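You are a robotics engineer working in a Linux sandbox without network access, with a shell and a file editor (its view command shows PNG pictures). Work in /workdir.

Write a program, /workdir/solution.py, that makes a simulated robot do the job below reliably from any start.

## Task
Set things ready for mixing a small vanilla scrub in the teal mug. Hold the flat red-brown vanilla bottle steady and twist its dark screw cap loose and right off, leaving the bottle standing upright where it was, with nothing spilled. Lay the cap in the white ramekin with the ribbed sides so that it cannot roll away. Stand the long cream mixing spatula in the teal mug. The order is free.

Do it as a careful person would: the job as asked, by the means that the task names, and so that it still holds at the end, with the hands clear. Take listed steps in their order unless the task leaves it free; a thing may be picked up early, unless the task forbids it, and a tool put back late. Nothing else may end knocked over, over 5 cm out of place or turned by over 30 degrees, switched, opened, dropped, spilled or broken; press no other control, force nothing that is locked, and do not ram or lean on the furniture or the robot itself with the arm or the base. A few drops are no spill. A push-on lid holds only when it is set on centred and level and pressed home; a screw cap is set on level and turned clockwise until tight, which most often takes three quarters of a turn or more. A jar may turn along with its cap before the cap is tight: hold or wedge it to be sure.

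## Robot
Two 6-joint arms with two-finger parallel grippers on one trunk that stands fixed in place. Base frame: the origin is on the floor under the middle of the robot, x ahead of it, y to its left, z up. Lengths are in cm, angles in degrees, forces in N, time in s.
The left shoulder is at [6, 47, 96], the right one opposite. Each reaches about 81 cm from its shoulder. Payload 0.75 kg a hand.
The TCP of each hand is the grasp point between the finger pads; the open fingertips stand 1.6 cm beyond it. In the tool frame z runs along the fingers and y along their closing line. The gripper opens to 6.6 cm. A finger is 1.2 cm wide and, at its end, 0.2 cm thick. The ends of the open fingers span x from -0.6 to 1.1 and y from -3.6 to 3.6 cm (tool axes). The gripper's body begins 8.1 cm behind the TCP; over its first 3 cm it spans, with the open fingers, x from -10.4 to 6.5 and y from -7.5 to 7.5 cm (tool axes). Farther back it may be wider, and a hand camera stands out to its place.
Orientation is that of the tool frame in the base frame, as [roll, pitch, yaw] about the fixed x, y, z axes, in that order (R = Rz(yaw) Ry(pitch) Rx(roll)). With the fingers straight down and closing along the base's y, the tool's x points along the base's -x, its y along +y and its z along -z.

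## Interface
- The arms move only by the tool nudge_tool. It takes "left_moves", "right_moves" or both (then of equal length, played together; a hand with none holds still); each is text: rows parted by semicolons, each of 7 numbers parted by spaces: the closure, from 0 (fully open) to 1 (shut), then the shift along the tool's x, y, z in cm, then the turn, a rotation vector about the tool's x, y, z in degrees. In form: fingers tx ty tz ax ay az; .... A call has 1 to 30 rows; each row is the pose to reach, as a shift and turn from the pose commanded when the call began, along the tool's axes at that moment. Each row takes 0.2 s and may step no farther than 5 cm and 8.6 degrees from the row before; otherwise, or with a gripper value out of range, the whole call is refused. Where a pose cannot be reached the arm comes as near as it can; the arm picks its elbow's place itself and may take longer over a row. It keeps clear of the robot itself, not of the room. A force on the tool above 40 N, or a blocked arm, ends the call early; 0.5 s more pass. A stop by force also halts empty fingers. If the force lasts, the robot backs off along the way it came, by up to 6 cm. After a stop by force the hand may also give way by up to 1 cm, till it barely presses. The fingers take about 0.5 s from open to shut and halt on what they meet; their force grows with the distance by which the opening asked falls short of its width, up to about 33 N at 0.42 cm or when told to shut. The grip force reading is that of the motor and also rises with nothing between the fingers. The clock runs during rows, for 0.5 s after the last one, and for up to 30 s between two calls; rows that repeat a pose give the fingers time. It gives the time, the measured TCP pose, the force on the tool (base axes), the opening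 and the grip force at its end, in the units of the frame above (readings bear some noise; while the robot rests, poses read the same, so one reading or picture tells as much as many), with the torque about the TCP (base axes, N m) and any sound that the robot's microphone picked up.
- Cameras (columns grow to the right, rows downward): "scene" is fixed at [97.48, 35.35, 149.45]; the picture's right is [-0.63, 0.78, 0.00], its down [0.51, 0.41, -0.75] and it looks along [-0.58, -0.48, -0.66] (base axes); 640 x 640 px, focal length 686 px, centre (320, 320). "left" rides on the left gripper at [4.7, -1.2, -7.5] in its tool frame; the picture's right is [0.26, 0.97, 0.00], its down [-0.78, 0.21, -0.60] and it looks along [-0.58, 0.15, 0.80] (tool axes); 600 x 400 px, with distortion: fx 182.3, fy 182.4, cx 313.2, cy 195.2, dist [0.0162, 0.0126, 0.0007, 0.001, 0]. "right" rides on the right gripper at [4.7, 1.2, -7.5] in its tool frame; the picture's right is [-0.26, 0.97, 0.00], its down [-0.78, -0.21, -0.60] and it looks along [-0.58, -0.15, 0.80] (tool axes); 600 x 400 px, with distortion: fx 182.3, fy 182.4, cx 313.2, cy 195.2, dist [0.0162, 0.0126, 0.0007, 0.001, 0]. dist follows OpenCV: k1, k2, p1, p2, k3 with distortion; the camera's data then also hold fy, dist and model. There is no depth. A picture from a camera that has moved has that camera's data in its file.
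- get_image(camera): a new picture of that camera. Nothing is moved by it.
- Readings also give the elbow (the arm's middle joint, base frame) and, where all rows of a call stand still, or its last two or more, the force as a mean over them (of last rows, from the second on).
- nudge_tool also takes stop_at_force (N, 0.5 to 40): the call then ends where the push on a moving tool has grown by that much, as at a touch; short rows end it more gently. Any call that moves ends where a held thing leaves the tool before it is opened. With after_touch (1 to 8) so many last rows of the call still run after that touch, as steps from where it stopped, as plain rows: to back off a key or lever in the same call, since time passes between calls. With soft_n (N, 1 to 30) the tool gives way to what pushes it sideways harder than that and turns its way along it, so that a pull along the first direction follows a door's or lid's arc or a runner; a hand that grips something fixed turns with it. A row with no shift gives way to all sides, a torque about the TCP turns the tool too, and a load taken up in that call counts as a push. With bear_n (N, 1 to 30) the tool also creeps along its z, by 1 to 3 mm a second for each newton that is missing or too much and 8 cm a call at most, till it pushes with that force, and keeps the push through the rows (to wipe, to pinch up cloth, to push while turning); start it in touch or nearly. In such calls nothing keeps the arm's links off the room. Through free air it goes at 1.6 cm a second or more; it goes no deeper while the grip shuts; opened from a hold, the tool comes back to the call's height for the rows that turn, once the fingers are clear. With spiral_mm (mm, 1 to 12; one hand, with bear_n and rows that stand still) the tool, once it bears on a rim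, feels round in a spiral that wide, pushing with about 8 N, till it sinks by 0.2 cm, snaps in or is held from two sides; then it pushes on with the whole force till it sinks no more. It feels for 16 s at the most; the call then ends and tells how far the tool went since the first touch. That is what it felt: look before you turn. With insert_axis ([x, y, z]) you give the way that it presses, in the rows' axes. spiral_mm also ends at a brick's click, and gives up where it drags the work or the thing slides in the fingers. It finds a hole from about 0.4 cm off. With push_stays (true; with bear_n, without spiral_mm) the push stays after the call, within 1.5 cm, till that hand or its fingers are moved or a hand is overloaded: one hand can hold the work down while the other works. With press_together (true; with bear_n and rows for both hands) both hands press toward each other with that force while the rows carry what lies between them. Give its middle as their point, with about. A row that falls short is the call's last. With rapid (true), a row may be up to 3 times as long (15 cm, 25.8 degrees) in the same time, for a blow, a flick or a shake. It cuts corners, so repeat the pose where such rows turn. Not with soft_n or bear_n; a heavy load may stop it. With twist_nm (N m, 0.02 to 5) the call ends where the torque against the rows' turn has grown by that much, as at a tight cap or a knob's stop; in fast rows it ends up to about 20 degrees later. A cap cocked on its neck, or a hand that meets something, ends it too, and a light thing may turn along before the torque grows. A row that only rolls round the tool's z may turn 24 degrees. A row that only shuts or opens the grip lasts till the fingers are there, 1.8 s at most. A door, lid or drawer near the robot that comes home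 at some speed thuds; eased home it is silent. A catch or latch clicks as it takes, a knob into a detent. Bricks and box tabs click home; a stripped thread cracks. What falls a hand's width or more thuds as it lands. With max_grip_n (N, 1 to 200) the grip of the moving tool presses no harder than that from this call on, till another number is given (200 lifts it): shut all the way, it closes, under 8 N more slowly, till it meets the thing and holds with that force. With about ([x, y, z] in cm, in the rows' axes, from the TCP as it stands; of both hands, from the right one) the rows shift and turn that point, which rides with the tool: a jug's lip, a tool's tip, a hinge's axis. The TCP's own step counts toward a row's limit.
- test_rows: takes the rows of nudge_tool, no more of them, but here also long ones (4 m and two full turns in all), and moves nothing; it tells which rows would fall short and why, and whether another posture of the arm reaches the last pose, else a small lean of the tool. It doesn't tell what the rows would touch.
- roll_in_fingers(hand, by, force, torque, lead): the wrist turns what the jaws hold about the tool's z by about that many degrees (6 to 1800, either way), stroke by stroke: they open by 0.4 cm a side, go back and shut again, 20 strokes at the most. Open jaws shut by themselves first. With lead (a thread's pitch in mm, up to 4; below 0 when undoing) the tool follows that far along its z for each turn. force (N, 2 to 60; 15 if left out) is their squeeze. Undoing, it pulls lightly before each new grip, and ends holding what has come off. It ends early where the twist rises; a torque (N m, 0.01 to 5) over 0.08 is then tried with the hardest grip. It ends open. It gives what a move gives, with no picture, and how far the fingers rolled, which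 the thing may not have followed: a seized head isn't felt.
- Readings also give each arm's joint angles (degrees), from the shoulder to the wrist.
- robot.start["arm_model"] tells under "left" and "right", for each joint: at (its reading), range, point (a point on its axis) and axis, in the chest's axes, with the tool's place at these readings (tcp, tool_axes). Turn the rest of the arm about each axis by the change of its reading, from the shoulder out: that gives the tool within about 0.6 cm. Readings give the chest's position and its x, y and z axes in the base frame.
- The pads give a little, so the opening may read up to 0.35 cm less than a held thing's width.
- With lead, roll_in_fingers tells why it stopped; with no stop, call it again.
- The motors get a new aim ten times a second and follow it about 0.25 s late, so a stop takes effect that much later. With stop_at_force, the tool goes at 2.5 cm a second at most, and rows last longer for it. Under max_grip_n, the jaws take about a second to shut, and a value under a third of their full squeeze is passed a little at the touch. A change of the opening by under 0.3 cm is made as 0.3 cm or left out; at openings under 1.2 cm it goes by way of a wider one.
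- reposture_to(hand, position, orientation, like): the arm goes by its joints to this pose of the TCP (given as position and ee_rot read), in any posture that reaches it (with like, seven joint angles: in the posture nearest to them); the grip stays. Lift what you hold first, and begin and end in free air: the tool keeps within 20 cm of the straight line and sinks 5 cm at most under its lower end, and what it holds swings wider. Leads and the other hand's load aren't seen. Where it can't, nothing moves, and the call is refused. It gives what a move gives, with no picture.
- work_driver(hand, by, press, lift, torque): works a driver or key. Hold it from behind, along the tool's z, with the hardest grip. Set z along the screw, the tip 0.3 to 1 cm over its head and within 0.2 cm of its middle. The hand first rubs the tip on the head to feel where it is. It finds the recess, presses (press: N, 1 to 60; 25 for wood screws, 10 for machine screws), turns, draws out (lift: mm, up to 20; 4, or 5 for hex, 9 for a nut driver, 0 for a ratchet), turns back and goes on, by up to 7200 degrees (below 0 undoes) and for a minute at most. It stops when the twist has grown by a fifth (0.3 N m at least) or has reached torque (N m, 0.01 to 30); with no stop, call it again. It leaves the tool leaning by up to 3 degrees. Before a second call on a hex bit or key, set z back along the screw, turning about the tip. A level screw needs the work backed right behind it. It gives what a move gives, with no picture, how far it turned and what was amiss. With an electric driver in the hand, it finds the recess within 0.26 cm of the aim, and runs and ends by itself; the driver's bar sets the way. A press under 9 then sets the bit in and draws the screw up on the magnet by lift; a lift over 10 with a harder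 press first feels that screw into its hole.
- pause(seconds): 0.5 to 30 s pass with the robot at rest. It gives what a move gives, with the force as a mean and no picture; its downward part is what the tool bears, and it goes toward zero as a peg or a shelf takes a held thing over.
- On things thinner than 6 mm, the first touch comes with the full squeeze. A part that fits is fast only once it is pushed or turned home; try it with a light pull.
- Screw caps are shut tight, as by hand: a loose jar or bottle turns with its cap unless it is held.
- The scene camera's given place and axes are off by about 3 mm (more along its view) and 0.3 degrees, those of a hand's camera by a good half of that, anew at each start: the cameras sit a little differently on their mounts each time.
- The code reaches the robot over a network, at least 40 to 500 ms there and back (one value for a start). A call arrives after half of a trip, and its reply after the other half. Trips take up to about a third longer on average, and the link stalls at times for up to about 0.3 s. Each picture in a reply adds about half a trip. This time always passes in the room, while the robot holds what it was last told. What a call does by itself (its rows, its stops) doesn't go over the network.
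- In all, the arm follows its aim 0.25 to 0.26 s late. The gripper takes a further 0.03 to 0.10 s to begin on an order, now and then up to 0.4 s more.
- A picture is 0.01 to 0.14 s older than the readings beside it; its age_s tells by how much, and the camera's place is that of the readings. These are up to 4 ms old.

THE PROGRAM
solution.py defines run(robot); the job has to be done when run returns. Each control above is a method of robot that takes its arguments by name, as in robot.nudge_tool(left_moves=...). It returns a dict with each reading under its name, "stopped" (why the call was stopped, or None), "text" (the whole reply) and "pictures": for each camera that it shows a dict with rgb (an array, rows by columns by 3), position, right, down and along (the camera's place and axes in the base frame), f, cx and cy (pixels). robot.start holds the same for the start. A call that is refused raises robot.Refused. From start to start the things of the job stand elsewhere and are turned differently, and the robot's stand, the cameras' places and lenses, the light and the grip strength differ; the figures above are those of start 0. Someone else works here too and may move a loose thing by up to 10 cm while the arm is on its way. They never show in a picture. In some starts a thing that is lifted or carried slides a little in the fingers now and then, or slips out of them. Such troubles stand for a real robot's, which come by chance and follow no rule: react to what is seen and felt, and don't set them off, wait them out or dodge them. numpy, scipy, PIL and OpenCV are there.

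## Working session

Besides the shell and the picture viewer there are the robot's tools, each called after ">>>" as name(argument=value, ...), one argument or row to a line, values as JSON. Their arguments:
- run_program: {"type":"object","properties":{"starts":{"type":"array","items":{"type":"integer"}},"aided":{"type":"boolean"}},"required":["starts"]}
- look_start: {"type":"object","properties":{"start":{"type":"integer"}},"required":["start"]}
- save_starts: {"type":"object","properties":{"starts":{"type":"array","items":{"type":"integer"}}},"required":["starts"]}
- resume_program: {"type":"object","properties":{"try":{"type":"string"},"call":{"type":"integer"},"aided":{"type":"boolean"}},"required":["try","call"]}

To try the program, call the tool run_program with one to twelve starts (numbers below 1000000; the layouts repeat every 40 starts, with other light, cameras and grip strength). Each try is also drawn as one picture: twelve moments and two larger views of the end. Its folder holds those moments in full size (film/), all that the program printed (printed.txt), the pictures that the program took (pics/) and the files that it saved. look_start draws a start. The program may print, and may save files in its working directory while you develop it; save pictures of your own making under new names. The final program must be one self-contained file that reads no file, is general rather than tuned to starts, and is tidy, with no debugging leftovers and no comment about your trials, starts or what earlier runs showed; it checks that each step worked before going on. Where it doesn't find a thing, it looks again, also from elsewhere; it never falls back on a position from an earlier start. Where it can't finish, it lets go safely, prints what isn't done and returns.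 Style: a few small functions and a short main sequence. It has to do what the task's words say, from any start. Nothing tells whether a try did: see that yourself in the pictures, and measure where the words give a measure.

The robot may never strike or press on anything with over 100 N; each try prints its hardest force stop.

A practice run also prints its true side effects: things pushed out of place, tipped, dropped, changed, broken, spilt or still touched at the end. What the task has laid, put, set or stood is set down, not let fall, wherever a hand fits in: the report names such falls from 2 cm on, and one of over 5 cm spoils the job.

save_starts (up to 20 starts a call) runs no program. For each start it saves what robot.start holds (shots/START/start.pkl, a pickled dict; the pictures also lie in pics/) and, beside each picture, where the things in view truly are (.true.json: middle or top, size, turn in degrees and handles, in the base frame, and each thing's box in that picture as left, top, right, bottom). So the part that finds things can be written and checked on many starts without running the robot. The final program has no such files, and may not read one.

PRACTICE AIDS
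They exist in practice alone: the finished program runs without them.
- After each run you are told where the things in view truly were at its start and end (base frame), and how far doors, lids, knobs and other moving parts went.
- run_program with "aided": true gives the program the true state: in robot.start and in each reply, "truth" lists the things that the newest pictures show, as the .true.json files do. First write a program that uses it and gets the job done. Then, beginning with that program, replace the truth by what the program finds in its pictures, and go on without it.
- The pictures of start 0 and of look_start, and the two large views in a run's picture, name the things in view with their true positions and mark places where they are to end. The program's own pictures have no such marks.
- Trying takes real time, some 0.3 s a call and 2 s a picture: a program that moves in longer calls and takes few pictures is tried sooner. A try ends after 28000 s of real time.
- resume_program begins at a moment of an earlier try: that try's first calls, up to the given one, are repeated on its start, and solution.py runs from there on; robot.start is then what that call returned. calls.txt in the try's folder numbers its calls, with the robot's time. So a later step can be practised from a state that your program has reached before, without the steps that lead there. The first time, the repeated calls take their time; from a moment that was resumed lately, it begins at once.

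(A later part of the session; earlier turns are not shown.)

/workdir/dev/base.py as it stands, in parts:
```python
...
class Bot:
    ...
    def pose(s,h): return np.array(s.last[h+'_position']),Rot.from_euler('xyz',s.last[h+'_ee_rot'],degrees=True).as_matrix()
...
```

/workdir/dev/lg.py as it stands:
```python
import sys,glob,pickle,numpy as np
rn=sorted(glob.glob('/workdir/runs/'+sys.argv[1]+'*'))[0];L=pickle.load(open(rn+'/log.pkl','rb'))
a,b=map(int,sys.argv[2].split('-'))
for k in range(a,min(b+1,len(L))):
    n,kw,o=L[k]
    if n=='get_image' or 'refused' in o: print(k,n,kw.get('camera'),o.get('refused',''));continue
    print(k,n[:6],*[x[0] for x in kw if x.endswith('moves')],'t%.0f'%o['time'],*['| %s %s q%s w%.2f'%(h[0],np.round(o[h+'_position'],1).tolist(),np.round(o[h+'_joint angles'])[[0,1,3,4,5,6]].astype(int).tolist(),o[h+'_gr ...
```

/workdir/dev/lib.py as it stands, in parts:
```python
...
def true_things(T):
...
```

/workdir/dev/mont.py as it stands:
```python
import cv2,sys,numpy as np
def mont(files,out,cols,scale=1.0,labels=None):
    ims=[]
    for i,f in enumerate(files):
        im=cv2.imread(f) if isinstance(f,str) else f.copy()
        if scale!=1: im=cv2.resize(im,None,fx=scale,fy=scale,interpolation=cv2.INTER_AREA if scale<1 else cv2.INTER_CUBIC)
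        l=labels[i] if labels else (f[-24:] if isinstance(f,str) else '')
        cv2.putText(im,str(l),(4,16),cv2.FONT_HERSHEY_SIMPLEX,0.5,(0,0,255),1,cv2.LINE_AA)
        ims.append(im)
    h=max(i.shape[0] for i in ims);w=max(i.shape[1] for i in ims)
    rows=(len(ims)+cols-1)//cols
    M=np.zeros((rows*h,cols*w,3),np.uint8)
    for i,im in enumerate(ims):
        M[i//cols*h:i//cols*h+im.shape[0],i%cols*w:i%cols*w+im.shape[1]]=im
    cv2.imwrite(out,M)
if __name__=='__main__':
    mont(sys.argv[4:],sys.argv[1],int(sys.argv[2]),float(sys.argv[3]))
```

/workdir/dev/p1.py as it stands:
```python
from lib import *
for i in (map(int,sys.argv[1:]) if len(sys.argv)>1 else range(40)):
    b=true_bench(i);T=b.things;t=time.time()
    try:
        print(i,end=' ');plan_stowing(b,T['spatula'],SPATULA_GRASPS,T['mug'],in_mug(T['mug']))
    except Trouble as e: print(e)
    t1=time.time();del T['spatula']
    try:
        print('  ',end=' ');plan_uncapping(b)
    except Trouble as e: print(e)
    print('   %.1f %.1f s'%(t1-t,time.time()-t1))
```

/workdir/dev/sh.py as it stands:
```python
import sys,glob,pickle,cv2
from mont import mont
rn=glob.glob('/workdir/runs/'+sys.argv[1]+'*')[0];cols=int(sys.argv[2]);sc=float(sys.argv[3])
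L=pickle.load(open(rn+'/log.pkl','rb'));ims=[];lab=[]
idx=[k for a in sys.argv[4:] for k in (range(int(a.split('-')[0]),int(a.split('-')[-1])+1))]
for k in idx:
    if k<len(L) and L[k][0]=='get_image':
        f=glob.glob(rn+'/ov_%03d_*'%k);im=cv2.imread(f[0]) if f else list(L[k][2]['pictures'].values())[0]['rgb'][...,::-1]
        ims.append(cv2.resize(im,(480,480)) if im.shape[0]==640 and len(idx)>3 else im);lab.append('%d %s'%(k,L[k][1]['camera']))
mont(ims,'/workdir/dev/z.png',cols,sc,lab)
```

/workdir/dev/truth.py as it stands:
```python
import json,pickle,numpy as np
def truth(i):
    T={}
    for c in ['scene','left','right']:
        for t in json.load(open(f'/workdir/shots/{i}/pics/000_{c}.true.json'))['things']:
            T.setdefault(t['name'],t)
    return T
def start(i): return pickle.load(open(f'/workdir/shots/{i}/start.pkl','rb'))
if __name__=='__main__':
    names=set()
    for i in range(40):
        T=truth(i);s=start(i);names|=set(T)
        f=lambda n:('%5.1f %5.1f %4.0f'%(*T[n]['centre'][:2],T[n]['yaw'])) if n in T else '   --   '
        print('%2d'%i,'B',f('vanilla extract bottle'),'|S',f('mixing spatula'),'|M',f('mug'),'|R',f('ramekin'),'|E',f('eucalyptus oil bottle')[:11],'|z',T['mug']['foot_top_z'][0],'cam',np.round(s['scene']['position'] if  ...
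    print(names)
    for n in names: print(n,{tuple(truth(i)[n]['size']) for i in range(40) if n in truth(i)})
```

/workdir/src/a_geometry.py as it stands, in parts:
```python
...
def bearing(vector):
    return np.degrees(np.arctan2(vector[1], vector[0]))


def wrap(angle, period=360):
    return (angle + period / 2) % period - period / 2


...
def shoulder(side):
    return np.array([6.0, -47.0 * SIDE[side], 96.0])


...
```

```bash
cd /workdir/dev; sed -n '1,/took capped/p' ../runs/014_start8/notes.txt | grep -v -E "look|check" | cut -c1-200; python lg.py 014 28-47 left;  python lg.py 014 80-94; python - <<'E'
import pickle
L=pickle.load(open('/workdir/runs/014_start8/log.pkl','rb'))
for k in range(78,95):
    o=L[k][2]
    if 'right_contact_force' in o: print(k,o['right_contact_force'],o['left_contact_force'])
for k,l in enumerate(L):
    if 'sound' in l[2].get('text','') or 'heard' in l[2].get('text',''): print(k,l[2]['text'][-200:])
E
python sh.py 014 3 0.7 34-50 86
```

```text
[17] plan_stowing 6.1 spatula ('left', array([-6.95,  0.  ,  1.6 ]), array([ 0.,  0., -1.]), array([-1.,  0., -0.]), None)
[28] at [ 0.07  0.02 -0.03 -0.3  -0.24 -0.69]
[29] took spatula 1.31 [ 0.18 -0.43  0.01 -0.9  -0.77  0.27]
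[43] stow [ 0.02  0.02 -0.07 -0.09  0.16  0.17]
[51] plan_uncapping 43.2 ('left', 2.5, array([ 1.3, -0. ,  5.5]), array([-0.87,  0.  , -0.5 ]), array([-0.08, -3.32,  0.  ,  0.  ,  0.  , -0.  ]), True)
[61] at [ 0.05  0.01 -0.02  0.32 -0.35  0.08]
[62] took capped 2.48 [ 0.07 -0.01 -0.03  0.28 -0.19 -0.27]
28 nudge_ l t35 | l [38.1, 17.6, 77.6] q[43, 34, 99, -2, 48, -18] w3.66 
29 nudge_ l t36 | l [38.3, 17.2, 77.6] q[44, 34, 98, -2, 48, -17] w1.31 
30 nudge_ l t39 | l [38.5, 17.4, 89.4] q[44, 22, 93, -3, 66, -17] w1.31 
31 repost t40 | l [38.8, 17.1, 96.8] q[43, 12, 93, -3, 66, -17] w1.45 
32 repost t42 | l [44.3, 4.8, 117.2] q[54, 12, 68, -22, 50, -77] w1.36 
33 repost t44 | l [37.6, -0.7, 141.7] q[64, 14, 44, -42, 34, -136] w1.36 
34 repost t45 | l [44.6, -14.9, 102.8] q[64, 47, 44, -42, 33, -136] w1.36 
35 get_image scene 
36 get_image left 
37 get_image scene 
38 nudge_ l t47 | l [44.7, -14.9, 101.9] q[64, 48, 45, -44, 32, -134] w1.36 
39 nudge_ l t50 | l [44.2, -15.2, 93.5] q[64, 52, 54, -62, 24, -113] w1.35 
40 nudge_ l t51 | l [44.4, -15.0, 93.2] q[64, 52, 54, -64, 24, -111] w1.35 
41 nudge_ l t52 | l [44.4, -15.0, 93.0] q[64, 52, 54, -62, 24, -113] w1.35 
42 nudge_ l t53 | l [44.5, -15.1, 93.3] q[64, 52, 54, -64, 24, -112] w1.35 
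43 nudge_ l t55 | l [44.4, -15.1, 91.9] q[64, 53, 55, -67, 24, -108] w1.35 
44 get_image left 
45 get_image scene 
46 nudge_ l t56 | l [44.3, -15.1, 91.7] q[64, 53, 55, -68, 23, -107] w3.15 
47 nudge_ l t58 | l [40.3, -11.6, 93.8] q[66, 40, 74, -82, 23, -91] w3.15 
80 get_image right 
81 get_image scene 
82 get_image left 
83 nudge_ r t115 | l [43.3, -3.7, 81.0] q[42, 51, 78, 86, 40, 61] w2.48 | r [44.0, -4.0, 86.6] q[48, 52, 45, 0, 83, -14] w4.50 
84 nudge_ r t116 | l [43.3, -3.8, 81.0] q[42, 51, 78, 86, 40, 61] w2.48 | r [44.0, -4.0, 86.7] q[48, 52, 45, 0, 83, -13] w2.21 
85 nudge_ r t118 | l [43.4, -3.8, 81.0] q[42, 51, 78, 86, 40, 62] w2.48 | r [44.2, -4.0, 86.7] q[48, 52, 44, 0, 83, -73] w2.21 
86 nudge_ r t120 | l [43.2, -4.0, 81.4] q[42, 51, 78, 87, 40, 62] w2.48 | r [44.0, -4.2, 87.2] q[48, 52, 43, 0, 85, -73] w2.21 
87 get_image left 
88 nudge_ r t122 | l [43.4, -3.8, 81.1] q[42, 51, 78, 86, 40, 62] w2.48 | r [44.2, -4.0, 86.8] q[48, 52, 44, 0, 83, -73] w2.21 
89 nudge_ r t123 | l [43.3, -3.8, 81.1] q[42, 51, 78, 86, 40, 62] w2.48 | r [44.1, -3.9, 86.8] q[48, 52, 44, 0, 83, -73] w3.61 
90 nudge_ r t125 | l [43.3, -3.8, 81.0] q[42, 51, 78, 86, 40, 62] w2.48 | r [43.9, -4.0, 86.3] q[48, 52, 45, 1, 82, -13] w3.61 
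91 nudge_ r t126 | l [43.3, -3.8, 81.0] q[42, 51, 78, 86, 40, 62] w2.48 | r [44.3, -3.8, 87.2] q[48, 53, 42, 1, 85, -13] w3.61 
92 nudge_ r t127 | l [43.4, -3.8, 81.0] q[42, 51, 78, 86, 40, 62] w2.48 | r [44.2, -3.8, 87.2] q[48, 53, 42, 1, 85, -13] w2.25 
93 nudge_ r t129 | l [43.5, -3.7, 81.0] q[42, 51, 78, 86, 40, 62] w2.48 | r [44.2, -3.7, 87.2] q[48, 53, 41, 1, 85, -73] w2.25 
94 nudge_ r t131 | l [43.5, -4.1, 81.9] q[42, 50, 78, 87, 40, 62] w2.48 | r [44.2, -4.0, 88.1] q[48, 53, 39, 0, 88, -74] w2.24 stopped in row 6 (right hand): the force on the tool passed its limit at 40 N (the readings are from after the stop); the commanded pose is now the measured one
78 [-16.6, -20.1, -1.3] [-3.8, 3.5, 5.1]
79 [9.8, 9.5, 3.9] [-3.1, 3.3, 4.4]
83 [-19.8, -22.2, -1.8] [-3.5, 3.2, 4.2]
84 [-14.9, -16.6, 0.6] [-3.0, 2.7, 4.9]
85 [-16.2, -18.5, 0.2] [-2.0, 2.6, 4.7]
86 [-17.4, -20.5, -14.0] [-5.5, 3.1, 6.6]
88 [17.3, 18.8, 1.0] [-2.4, 2.5, 2.9]
89 [18.3, 21.1, 0.3] [-1.7, 2.2, 3.5]
90 [20.7, 22.3, -0.6] [-1.1, 2.2, 3.4]
91 [-20.3, -20.9, -2.5] [-2.2, 2.6, 4.8]
92 [-13.1, -13.4, 0.6] [-1.0, 2.0, 3.9]
93 [-21.1, -20.0, -0.1] [-1.6, 1.7, 4.1]
94 [3.3, 4.9, 1.1] [2.6, -2.9, 1.1]
```

View /workdir/dev/z.png

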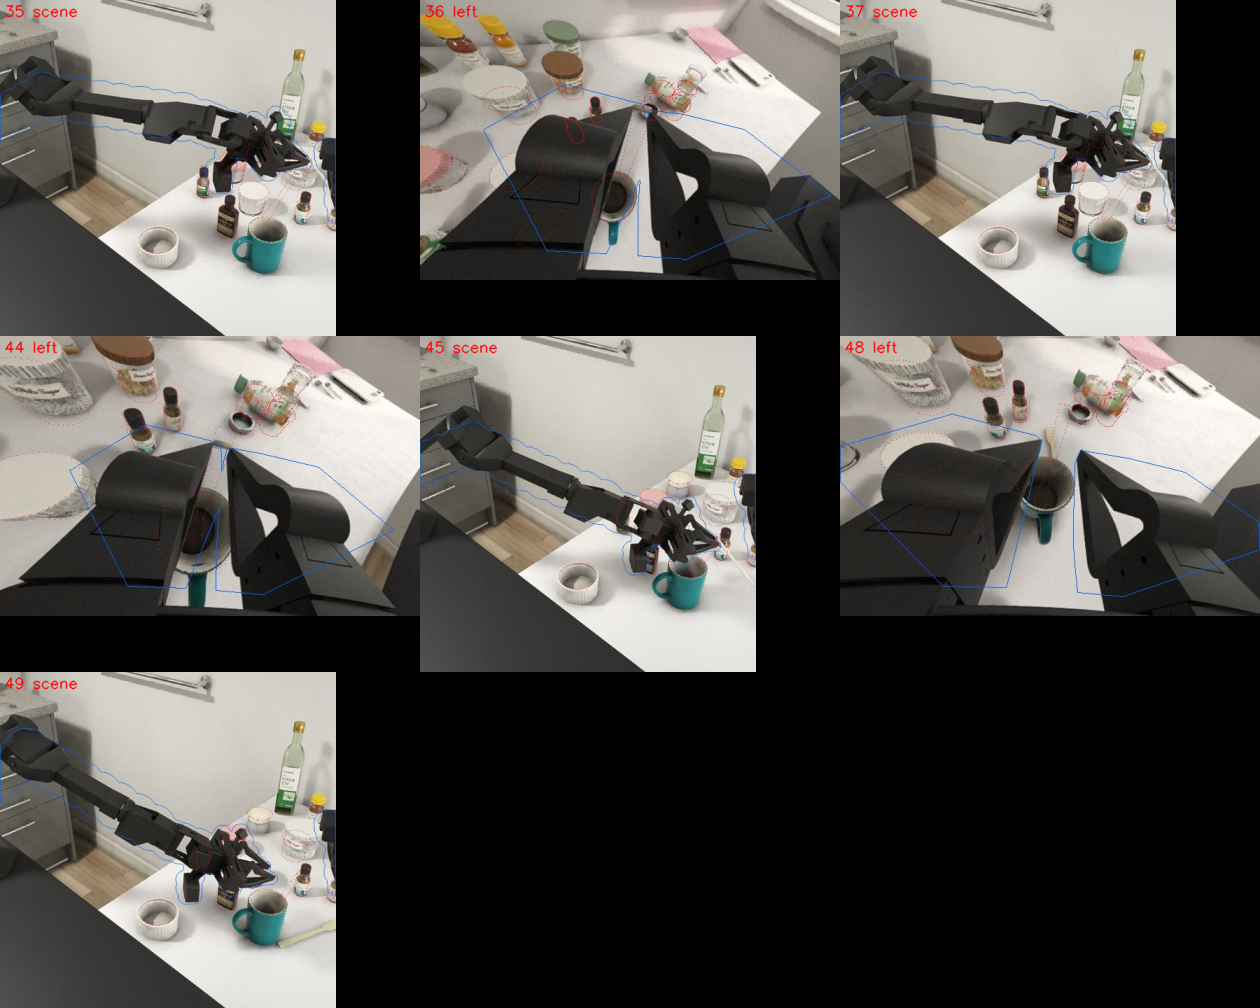

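```bash
cd /workdir/dev; cat > z2.py <<'E'
from lib import *
ims=[];lab=[]
for r,ks in (('013_start8',range(32,44)),('014_start8',(36,37,44,45))):
    L=pickle.load(open('/workdir/runs/%s/log.pkl'%r,'rb'))
    got=[k for k in ks if L[k][0]=='get_image']
    if r[2]=='3': got=got[1:5]
    for k in got:
        c=L[k][1]['camera'];im=L[k][2]['pictures'][c]['rgb'][...,::-1]
        im=im[60:400,150:490] if c!='scene' else im[220:560,300:640]
        ims.append(np.ascontiguousarray(im));lab.append('%s %d'%(r[:3],k))
mont(ims,'z.png',4,1.1,lab)
E
python z2.py
```

```text
(no output)
```

View /workdir/dev/z.png

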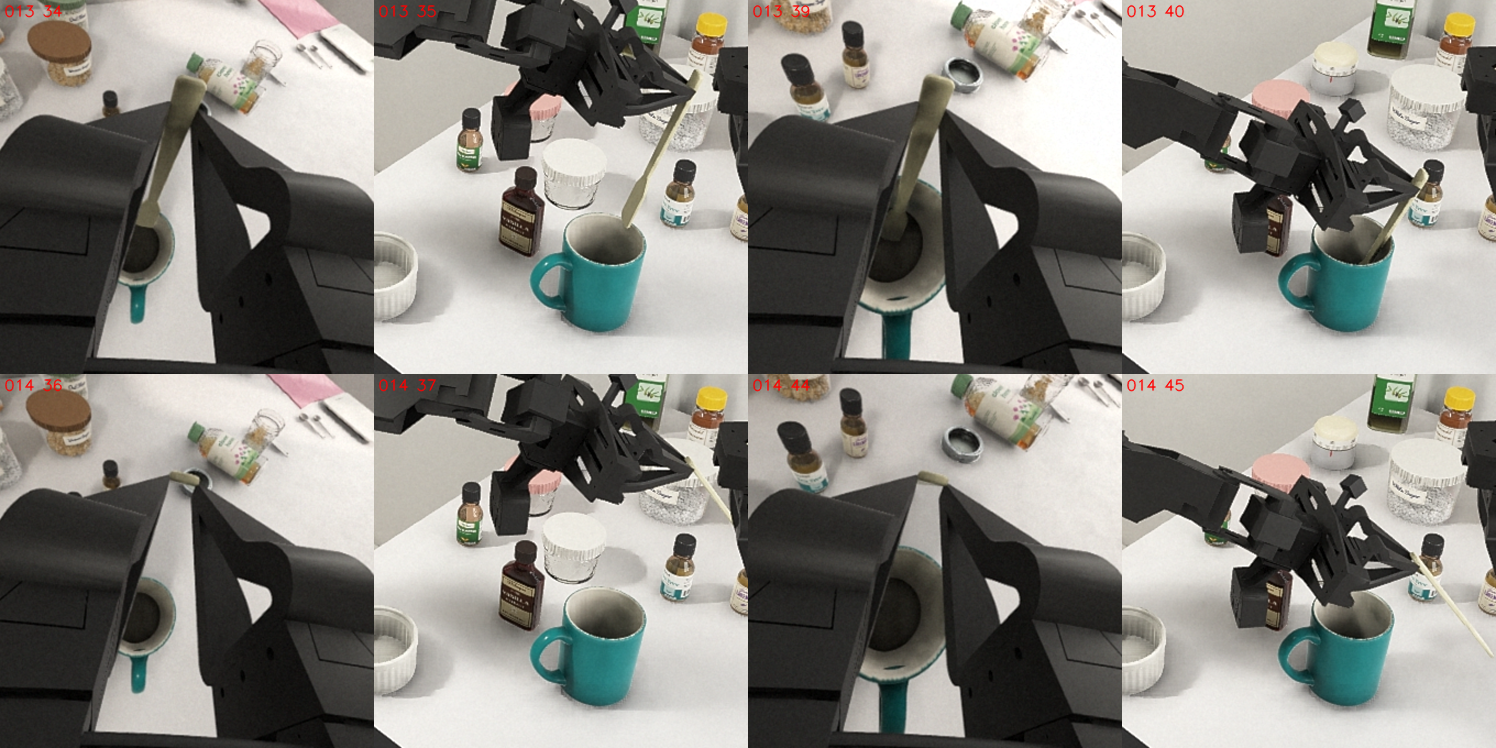

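```bash
cd /workdir/dev; python - <<'E'
from lib import *
print('start | dist to L/R shoulder: bottle, mug, ramekin, spatula')
for i in range(40):
    T=true_things(truth(i))
    print(i,'  '.join('%s %3.0f %3.0f'%(k[:3],*[np.linalg.norm((T[k].pose.p-shoulder(h))[:2]) for h in ('left','right')]) for k in ('bottle','mug','ramekin','spatula') if k in T), 'b',T['bottle'].pose.p[:2],'%.0f'%wrap(bearing(T['bottle'].pose.R[:,0]),180))
E
timeout 200 python -m cProfile -s tottime p1.py 8 | head -30 | cut -c1-150
```

```text
start | dist to L/R shoulder: bottle, mug, ramekin, spatula
0 bot  68  62  mug  90  66  ram  49  66  spa  52  78 b [51.  -3.7] 7
1 bot  59  64  mug  73  60  ram  44  67  spa  51  77 b [45.2  3.2] -81
2 bot  60  71  mug  69  59  ram  42  65  spa  53  80 b [50.8  7.8] 49
3 bot  53  68  mug  76  67  ram  40  68  spa  60  83 b [44.1  9.8] 2
4 bot  62  81  mug  79  68  ram  51  63  spa  49  82 b [58.7 13.9] 75
5 bot  63  77  mug  86  57  ram  50  59  spa  56  68 b [57.1 10.2] 46
6 bot  58  58  mug  69  55  ram  47  71  spa  60  67 b [39.7  0.3] -85
7 bot  57  65  mug  77  64  ram  55  55  spa  56  76 b [45.1  5.5] 88
8 bot  61  60  mug  69  50  ram  47  57  spa  50  69 b [44.2 -0.9] -85
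9 bot  65  74  mug  80  57  ram  59  61  spa  55  79 b [57.1  7. ] -9
10 bot  85  45  mug  98  39  ram  68  43  spa  82  55 b [ 46.8 -27. ] -90
11 bot  55  69  mug  60  51  ram  34  70  spa  53  75 b [46.1  9.4] 29
12 bot  74  71  mug  94  73  ram  68  55  spa  60  69 b [61.3 -2.9] 27
13 bot  62  58  mug  72  65  ram  49  59  spa  56  68 b [43.7 -2.7] -63
14 bot  56  63  mug  79  62  ram  44  66  spa  58  73 b [42.2  4.2] 77
15 bot  64  68  mug  81  61  ram  47  67  spa  56  75 b [52.3  3.3] -31
16 bot  59  66  mug  68  41  ram  46  63  spa  63  61 b [47.1  5.2] -61
17 bot  61  59  mug  85  60  ram  50  61  spa  60  70 b [43.1 -1.6] -51
18 bot  56  57  mug  73  70  ram  45  61  spa  46  76 b [36.8  0.8] 8
19 bot  62  76  mug  79  62  ram  47  63  spa  47  78 b [56.2 10.7] 61
20 bot  55  73  mug  69  82  ram  39  71  spa  40  86 b [48.4 12.6] 78
21 bot  62  71  mug  74  56  ram  49  57  spa  49  73 b [53.2  6.4] 51
22 bot  70  77  mug  83  73  ram  58  57  spa  56  74 b [62.3  5. ] 70
23 bot  64  56  mug  82  67  ram  53  58  spa  59  73 b [43.6 -4.9] -41
24 bot  63  60  mug  78  64  ram  45  72  spa  55  79 b [46.1 -1.8] -73
25 bot  60  66  mug  78  54  ram  58  56  spa  68  75 b [48.4  3.9] -89
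26 bot  66  70  mug  81  69  ram  50  61  spa  46  74 b [55.6  2.9] -86
27 bot  64  75  mug  64  53  ram  51  56  spa  55  79 b [56.7  8.6] -36
28 bot  67  64  mug  76  54  ram  56  59  spa  65  78 b [51.8 -2.3] 27
29 bot  68  59  mug  95  74  ram  59  58  spa  69  74 b [48.4 -6.4] -49
30 bot  51  59  mug  60  48  ram  42  59  spa  59  60 b [33.6  4.6] 43
31 bot  67  64  mug  85  63  ram  48  63  spa  59  75 b [51.5 -2.6] 31
32 bot  66  62  mug  94  67  ram  53  65  spa  65  78 b [48.9 -2.9] 23
33 bot  51  75  mug  77  60  ram  53  55  spa  64  75 b [46. 16.] 71
34 bot  62  70  mug  84  63  ram  55  57  spa  55  79 b [51.8  5.3] -19
35 bot  69  73  mug  78  55  ram  44  69  spa  59  72 b [58.6  3. ] -79
36 bot  58  63  mug  61  50  ram  37  72  spa  48  75 b [43.7  2.9] -84
37 bot  50  71  mug  68  85  ram  39  71  spa  44  87 b [42.8 13.8] -30
38 bot  52  66  mug  78  61  ram  57  55  spa  55  79 b [41.7  9.1] 17
39 bot  58  74  mug  75  59  ram  43  66  spa  64  87 b [51.5 11.3] -77
8 plan_stowing 6.5 spatula ('left', array([-6.95,  0.  ,  1.6 ]), array([ 0.,  0., -1.]), array([-1.,  0., -0.]), None)
   plan_uncapping 41.8 ('left', 2.5, array([-1.3,  0. ,  5.5]), array([ 0.81,  0.  , -0.59]), array([-2.2, -2.1,  0. ,  0. ,  0. ,  0. ]), True)
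   0.2 34.0 s
         18590584 function calls (18573204 primitive calls) in 34.575 seconds

   Ordered by: internal time

   ncalls  tottime  percall  cumtime  percall filename:lineno(function)
    66429    4.228    0.000    6.684    0.000 d_map.py:6(gaps)
    98682    3.440    0.000    6.961    0.000 a_geometry.py:117(postures)
   225270    2.425    0.000    3.308    0.000 _index_tricks_impl.py:344(__getitem__)
  2415545    2.363    0.000    2.363    0.000 {built-in method numpy.array}
   431236    1.798    0.000    2.378    0.000 a_geometry.py:40(rz)
   111191    1.771    0.000    5.560    0.000 a_geometry.py:107(forward)
   423217    1.729    0.000    2.275    0.000 a_geometry.py:45(ry)
   183587    1.240    0.000    1.240    0.000 a_geometry.py:30(spin)
   760384    1.198    0.000    1.198    0.000 {method 'reduce' of 'numpy.ufunc' objects}
   491135    1.115    0.000    1.115    0.000 a_geometry.py:50(bearing)
    51349    0.923    0.000    7.793    0.000 a_geometry.py:151(arm_balls)
    33211    0.919    0.000    0.920    0.000 {built-in method scipy.spatial._distance_pybind.cdist_euclidean}
    33211    0.878    0.000   21.618    0.001 e_bench.py:98(room)
    70211    0.703    0.000    1.027    0.000 function_base.py:26(linspace)
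   265158    0.649    0.000    2.041    0.000 a_geometry.py:77(moved)
   674346    0.520    0.000    0.520    0.000 {built-in method builtins.abs}
    98682    0.464    0.000    9.056    0.000 c_arm.py:47(postures)
   132896    0.362    0.000    0.561    0.000 numeric.py:1420(normalize_axis_tuple)
    59847    0.324    0.000    0.364    0.000 a_geometry.py:74(place)
  1634466    0.270    0.000    0.270    0.000 {built-in method builtins.isinstance}
    66447    0.266    0.000    0.937    0.000 numeric.py:1482(moveaxis)
    81787    0.240    0.000    0.240    0.000 _methods.py:98(_clip)
```

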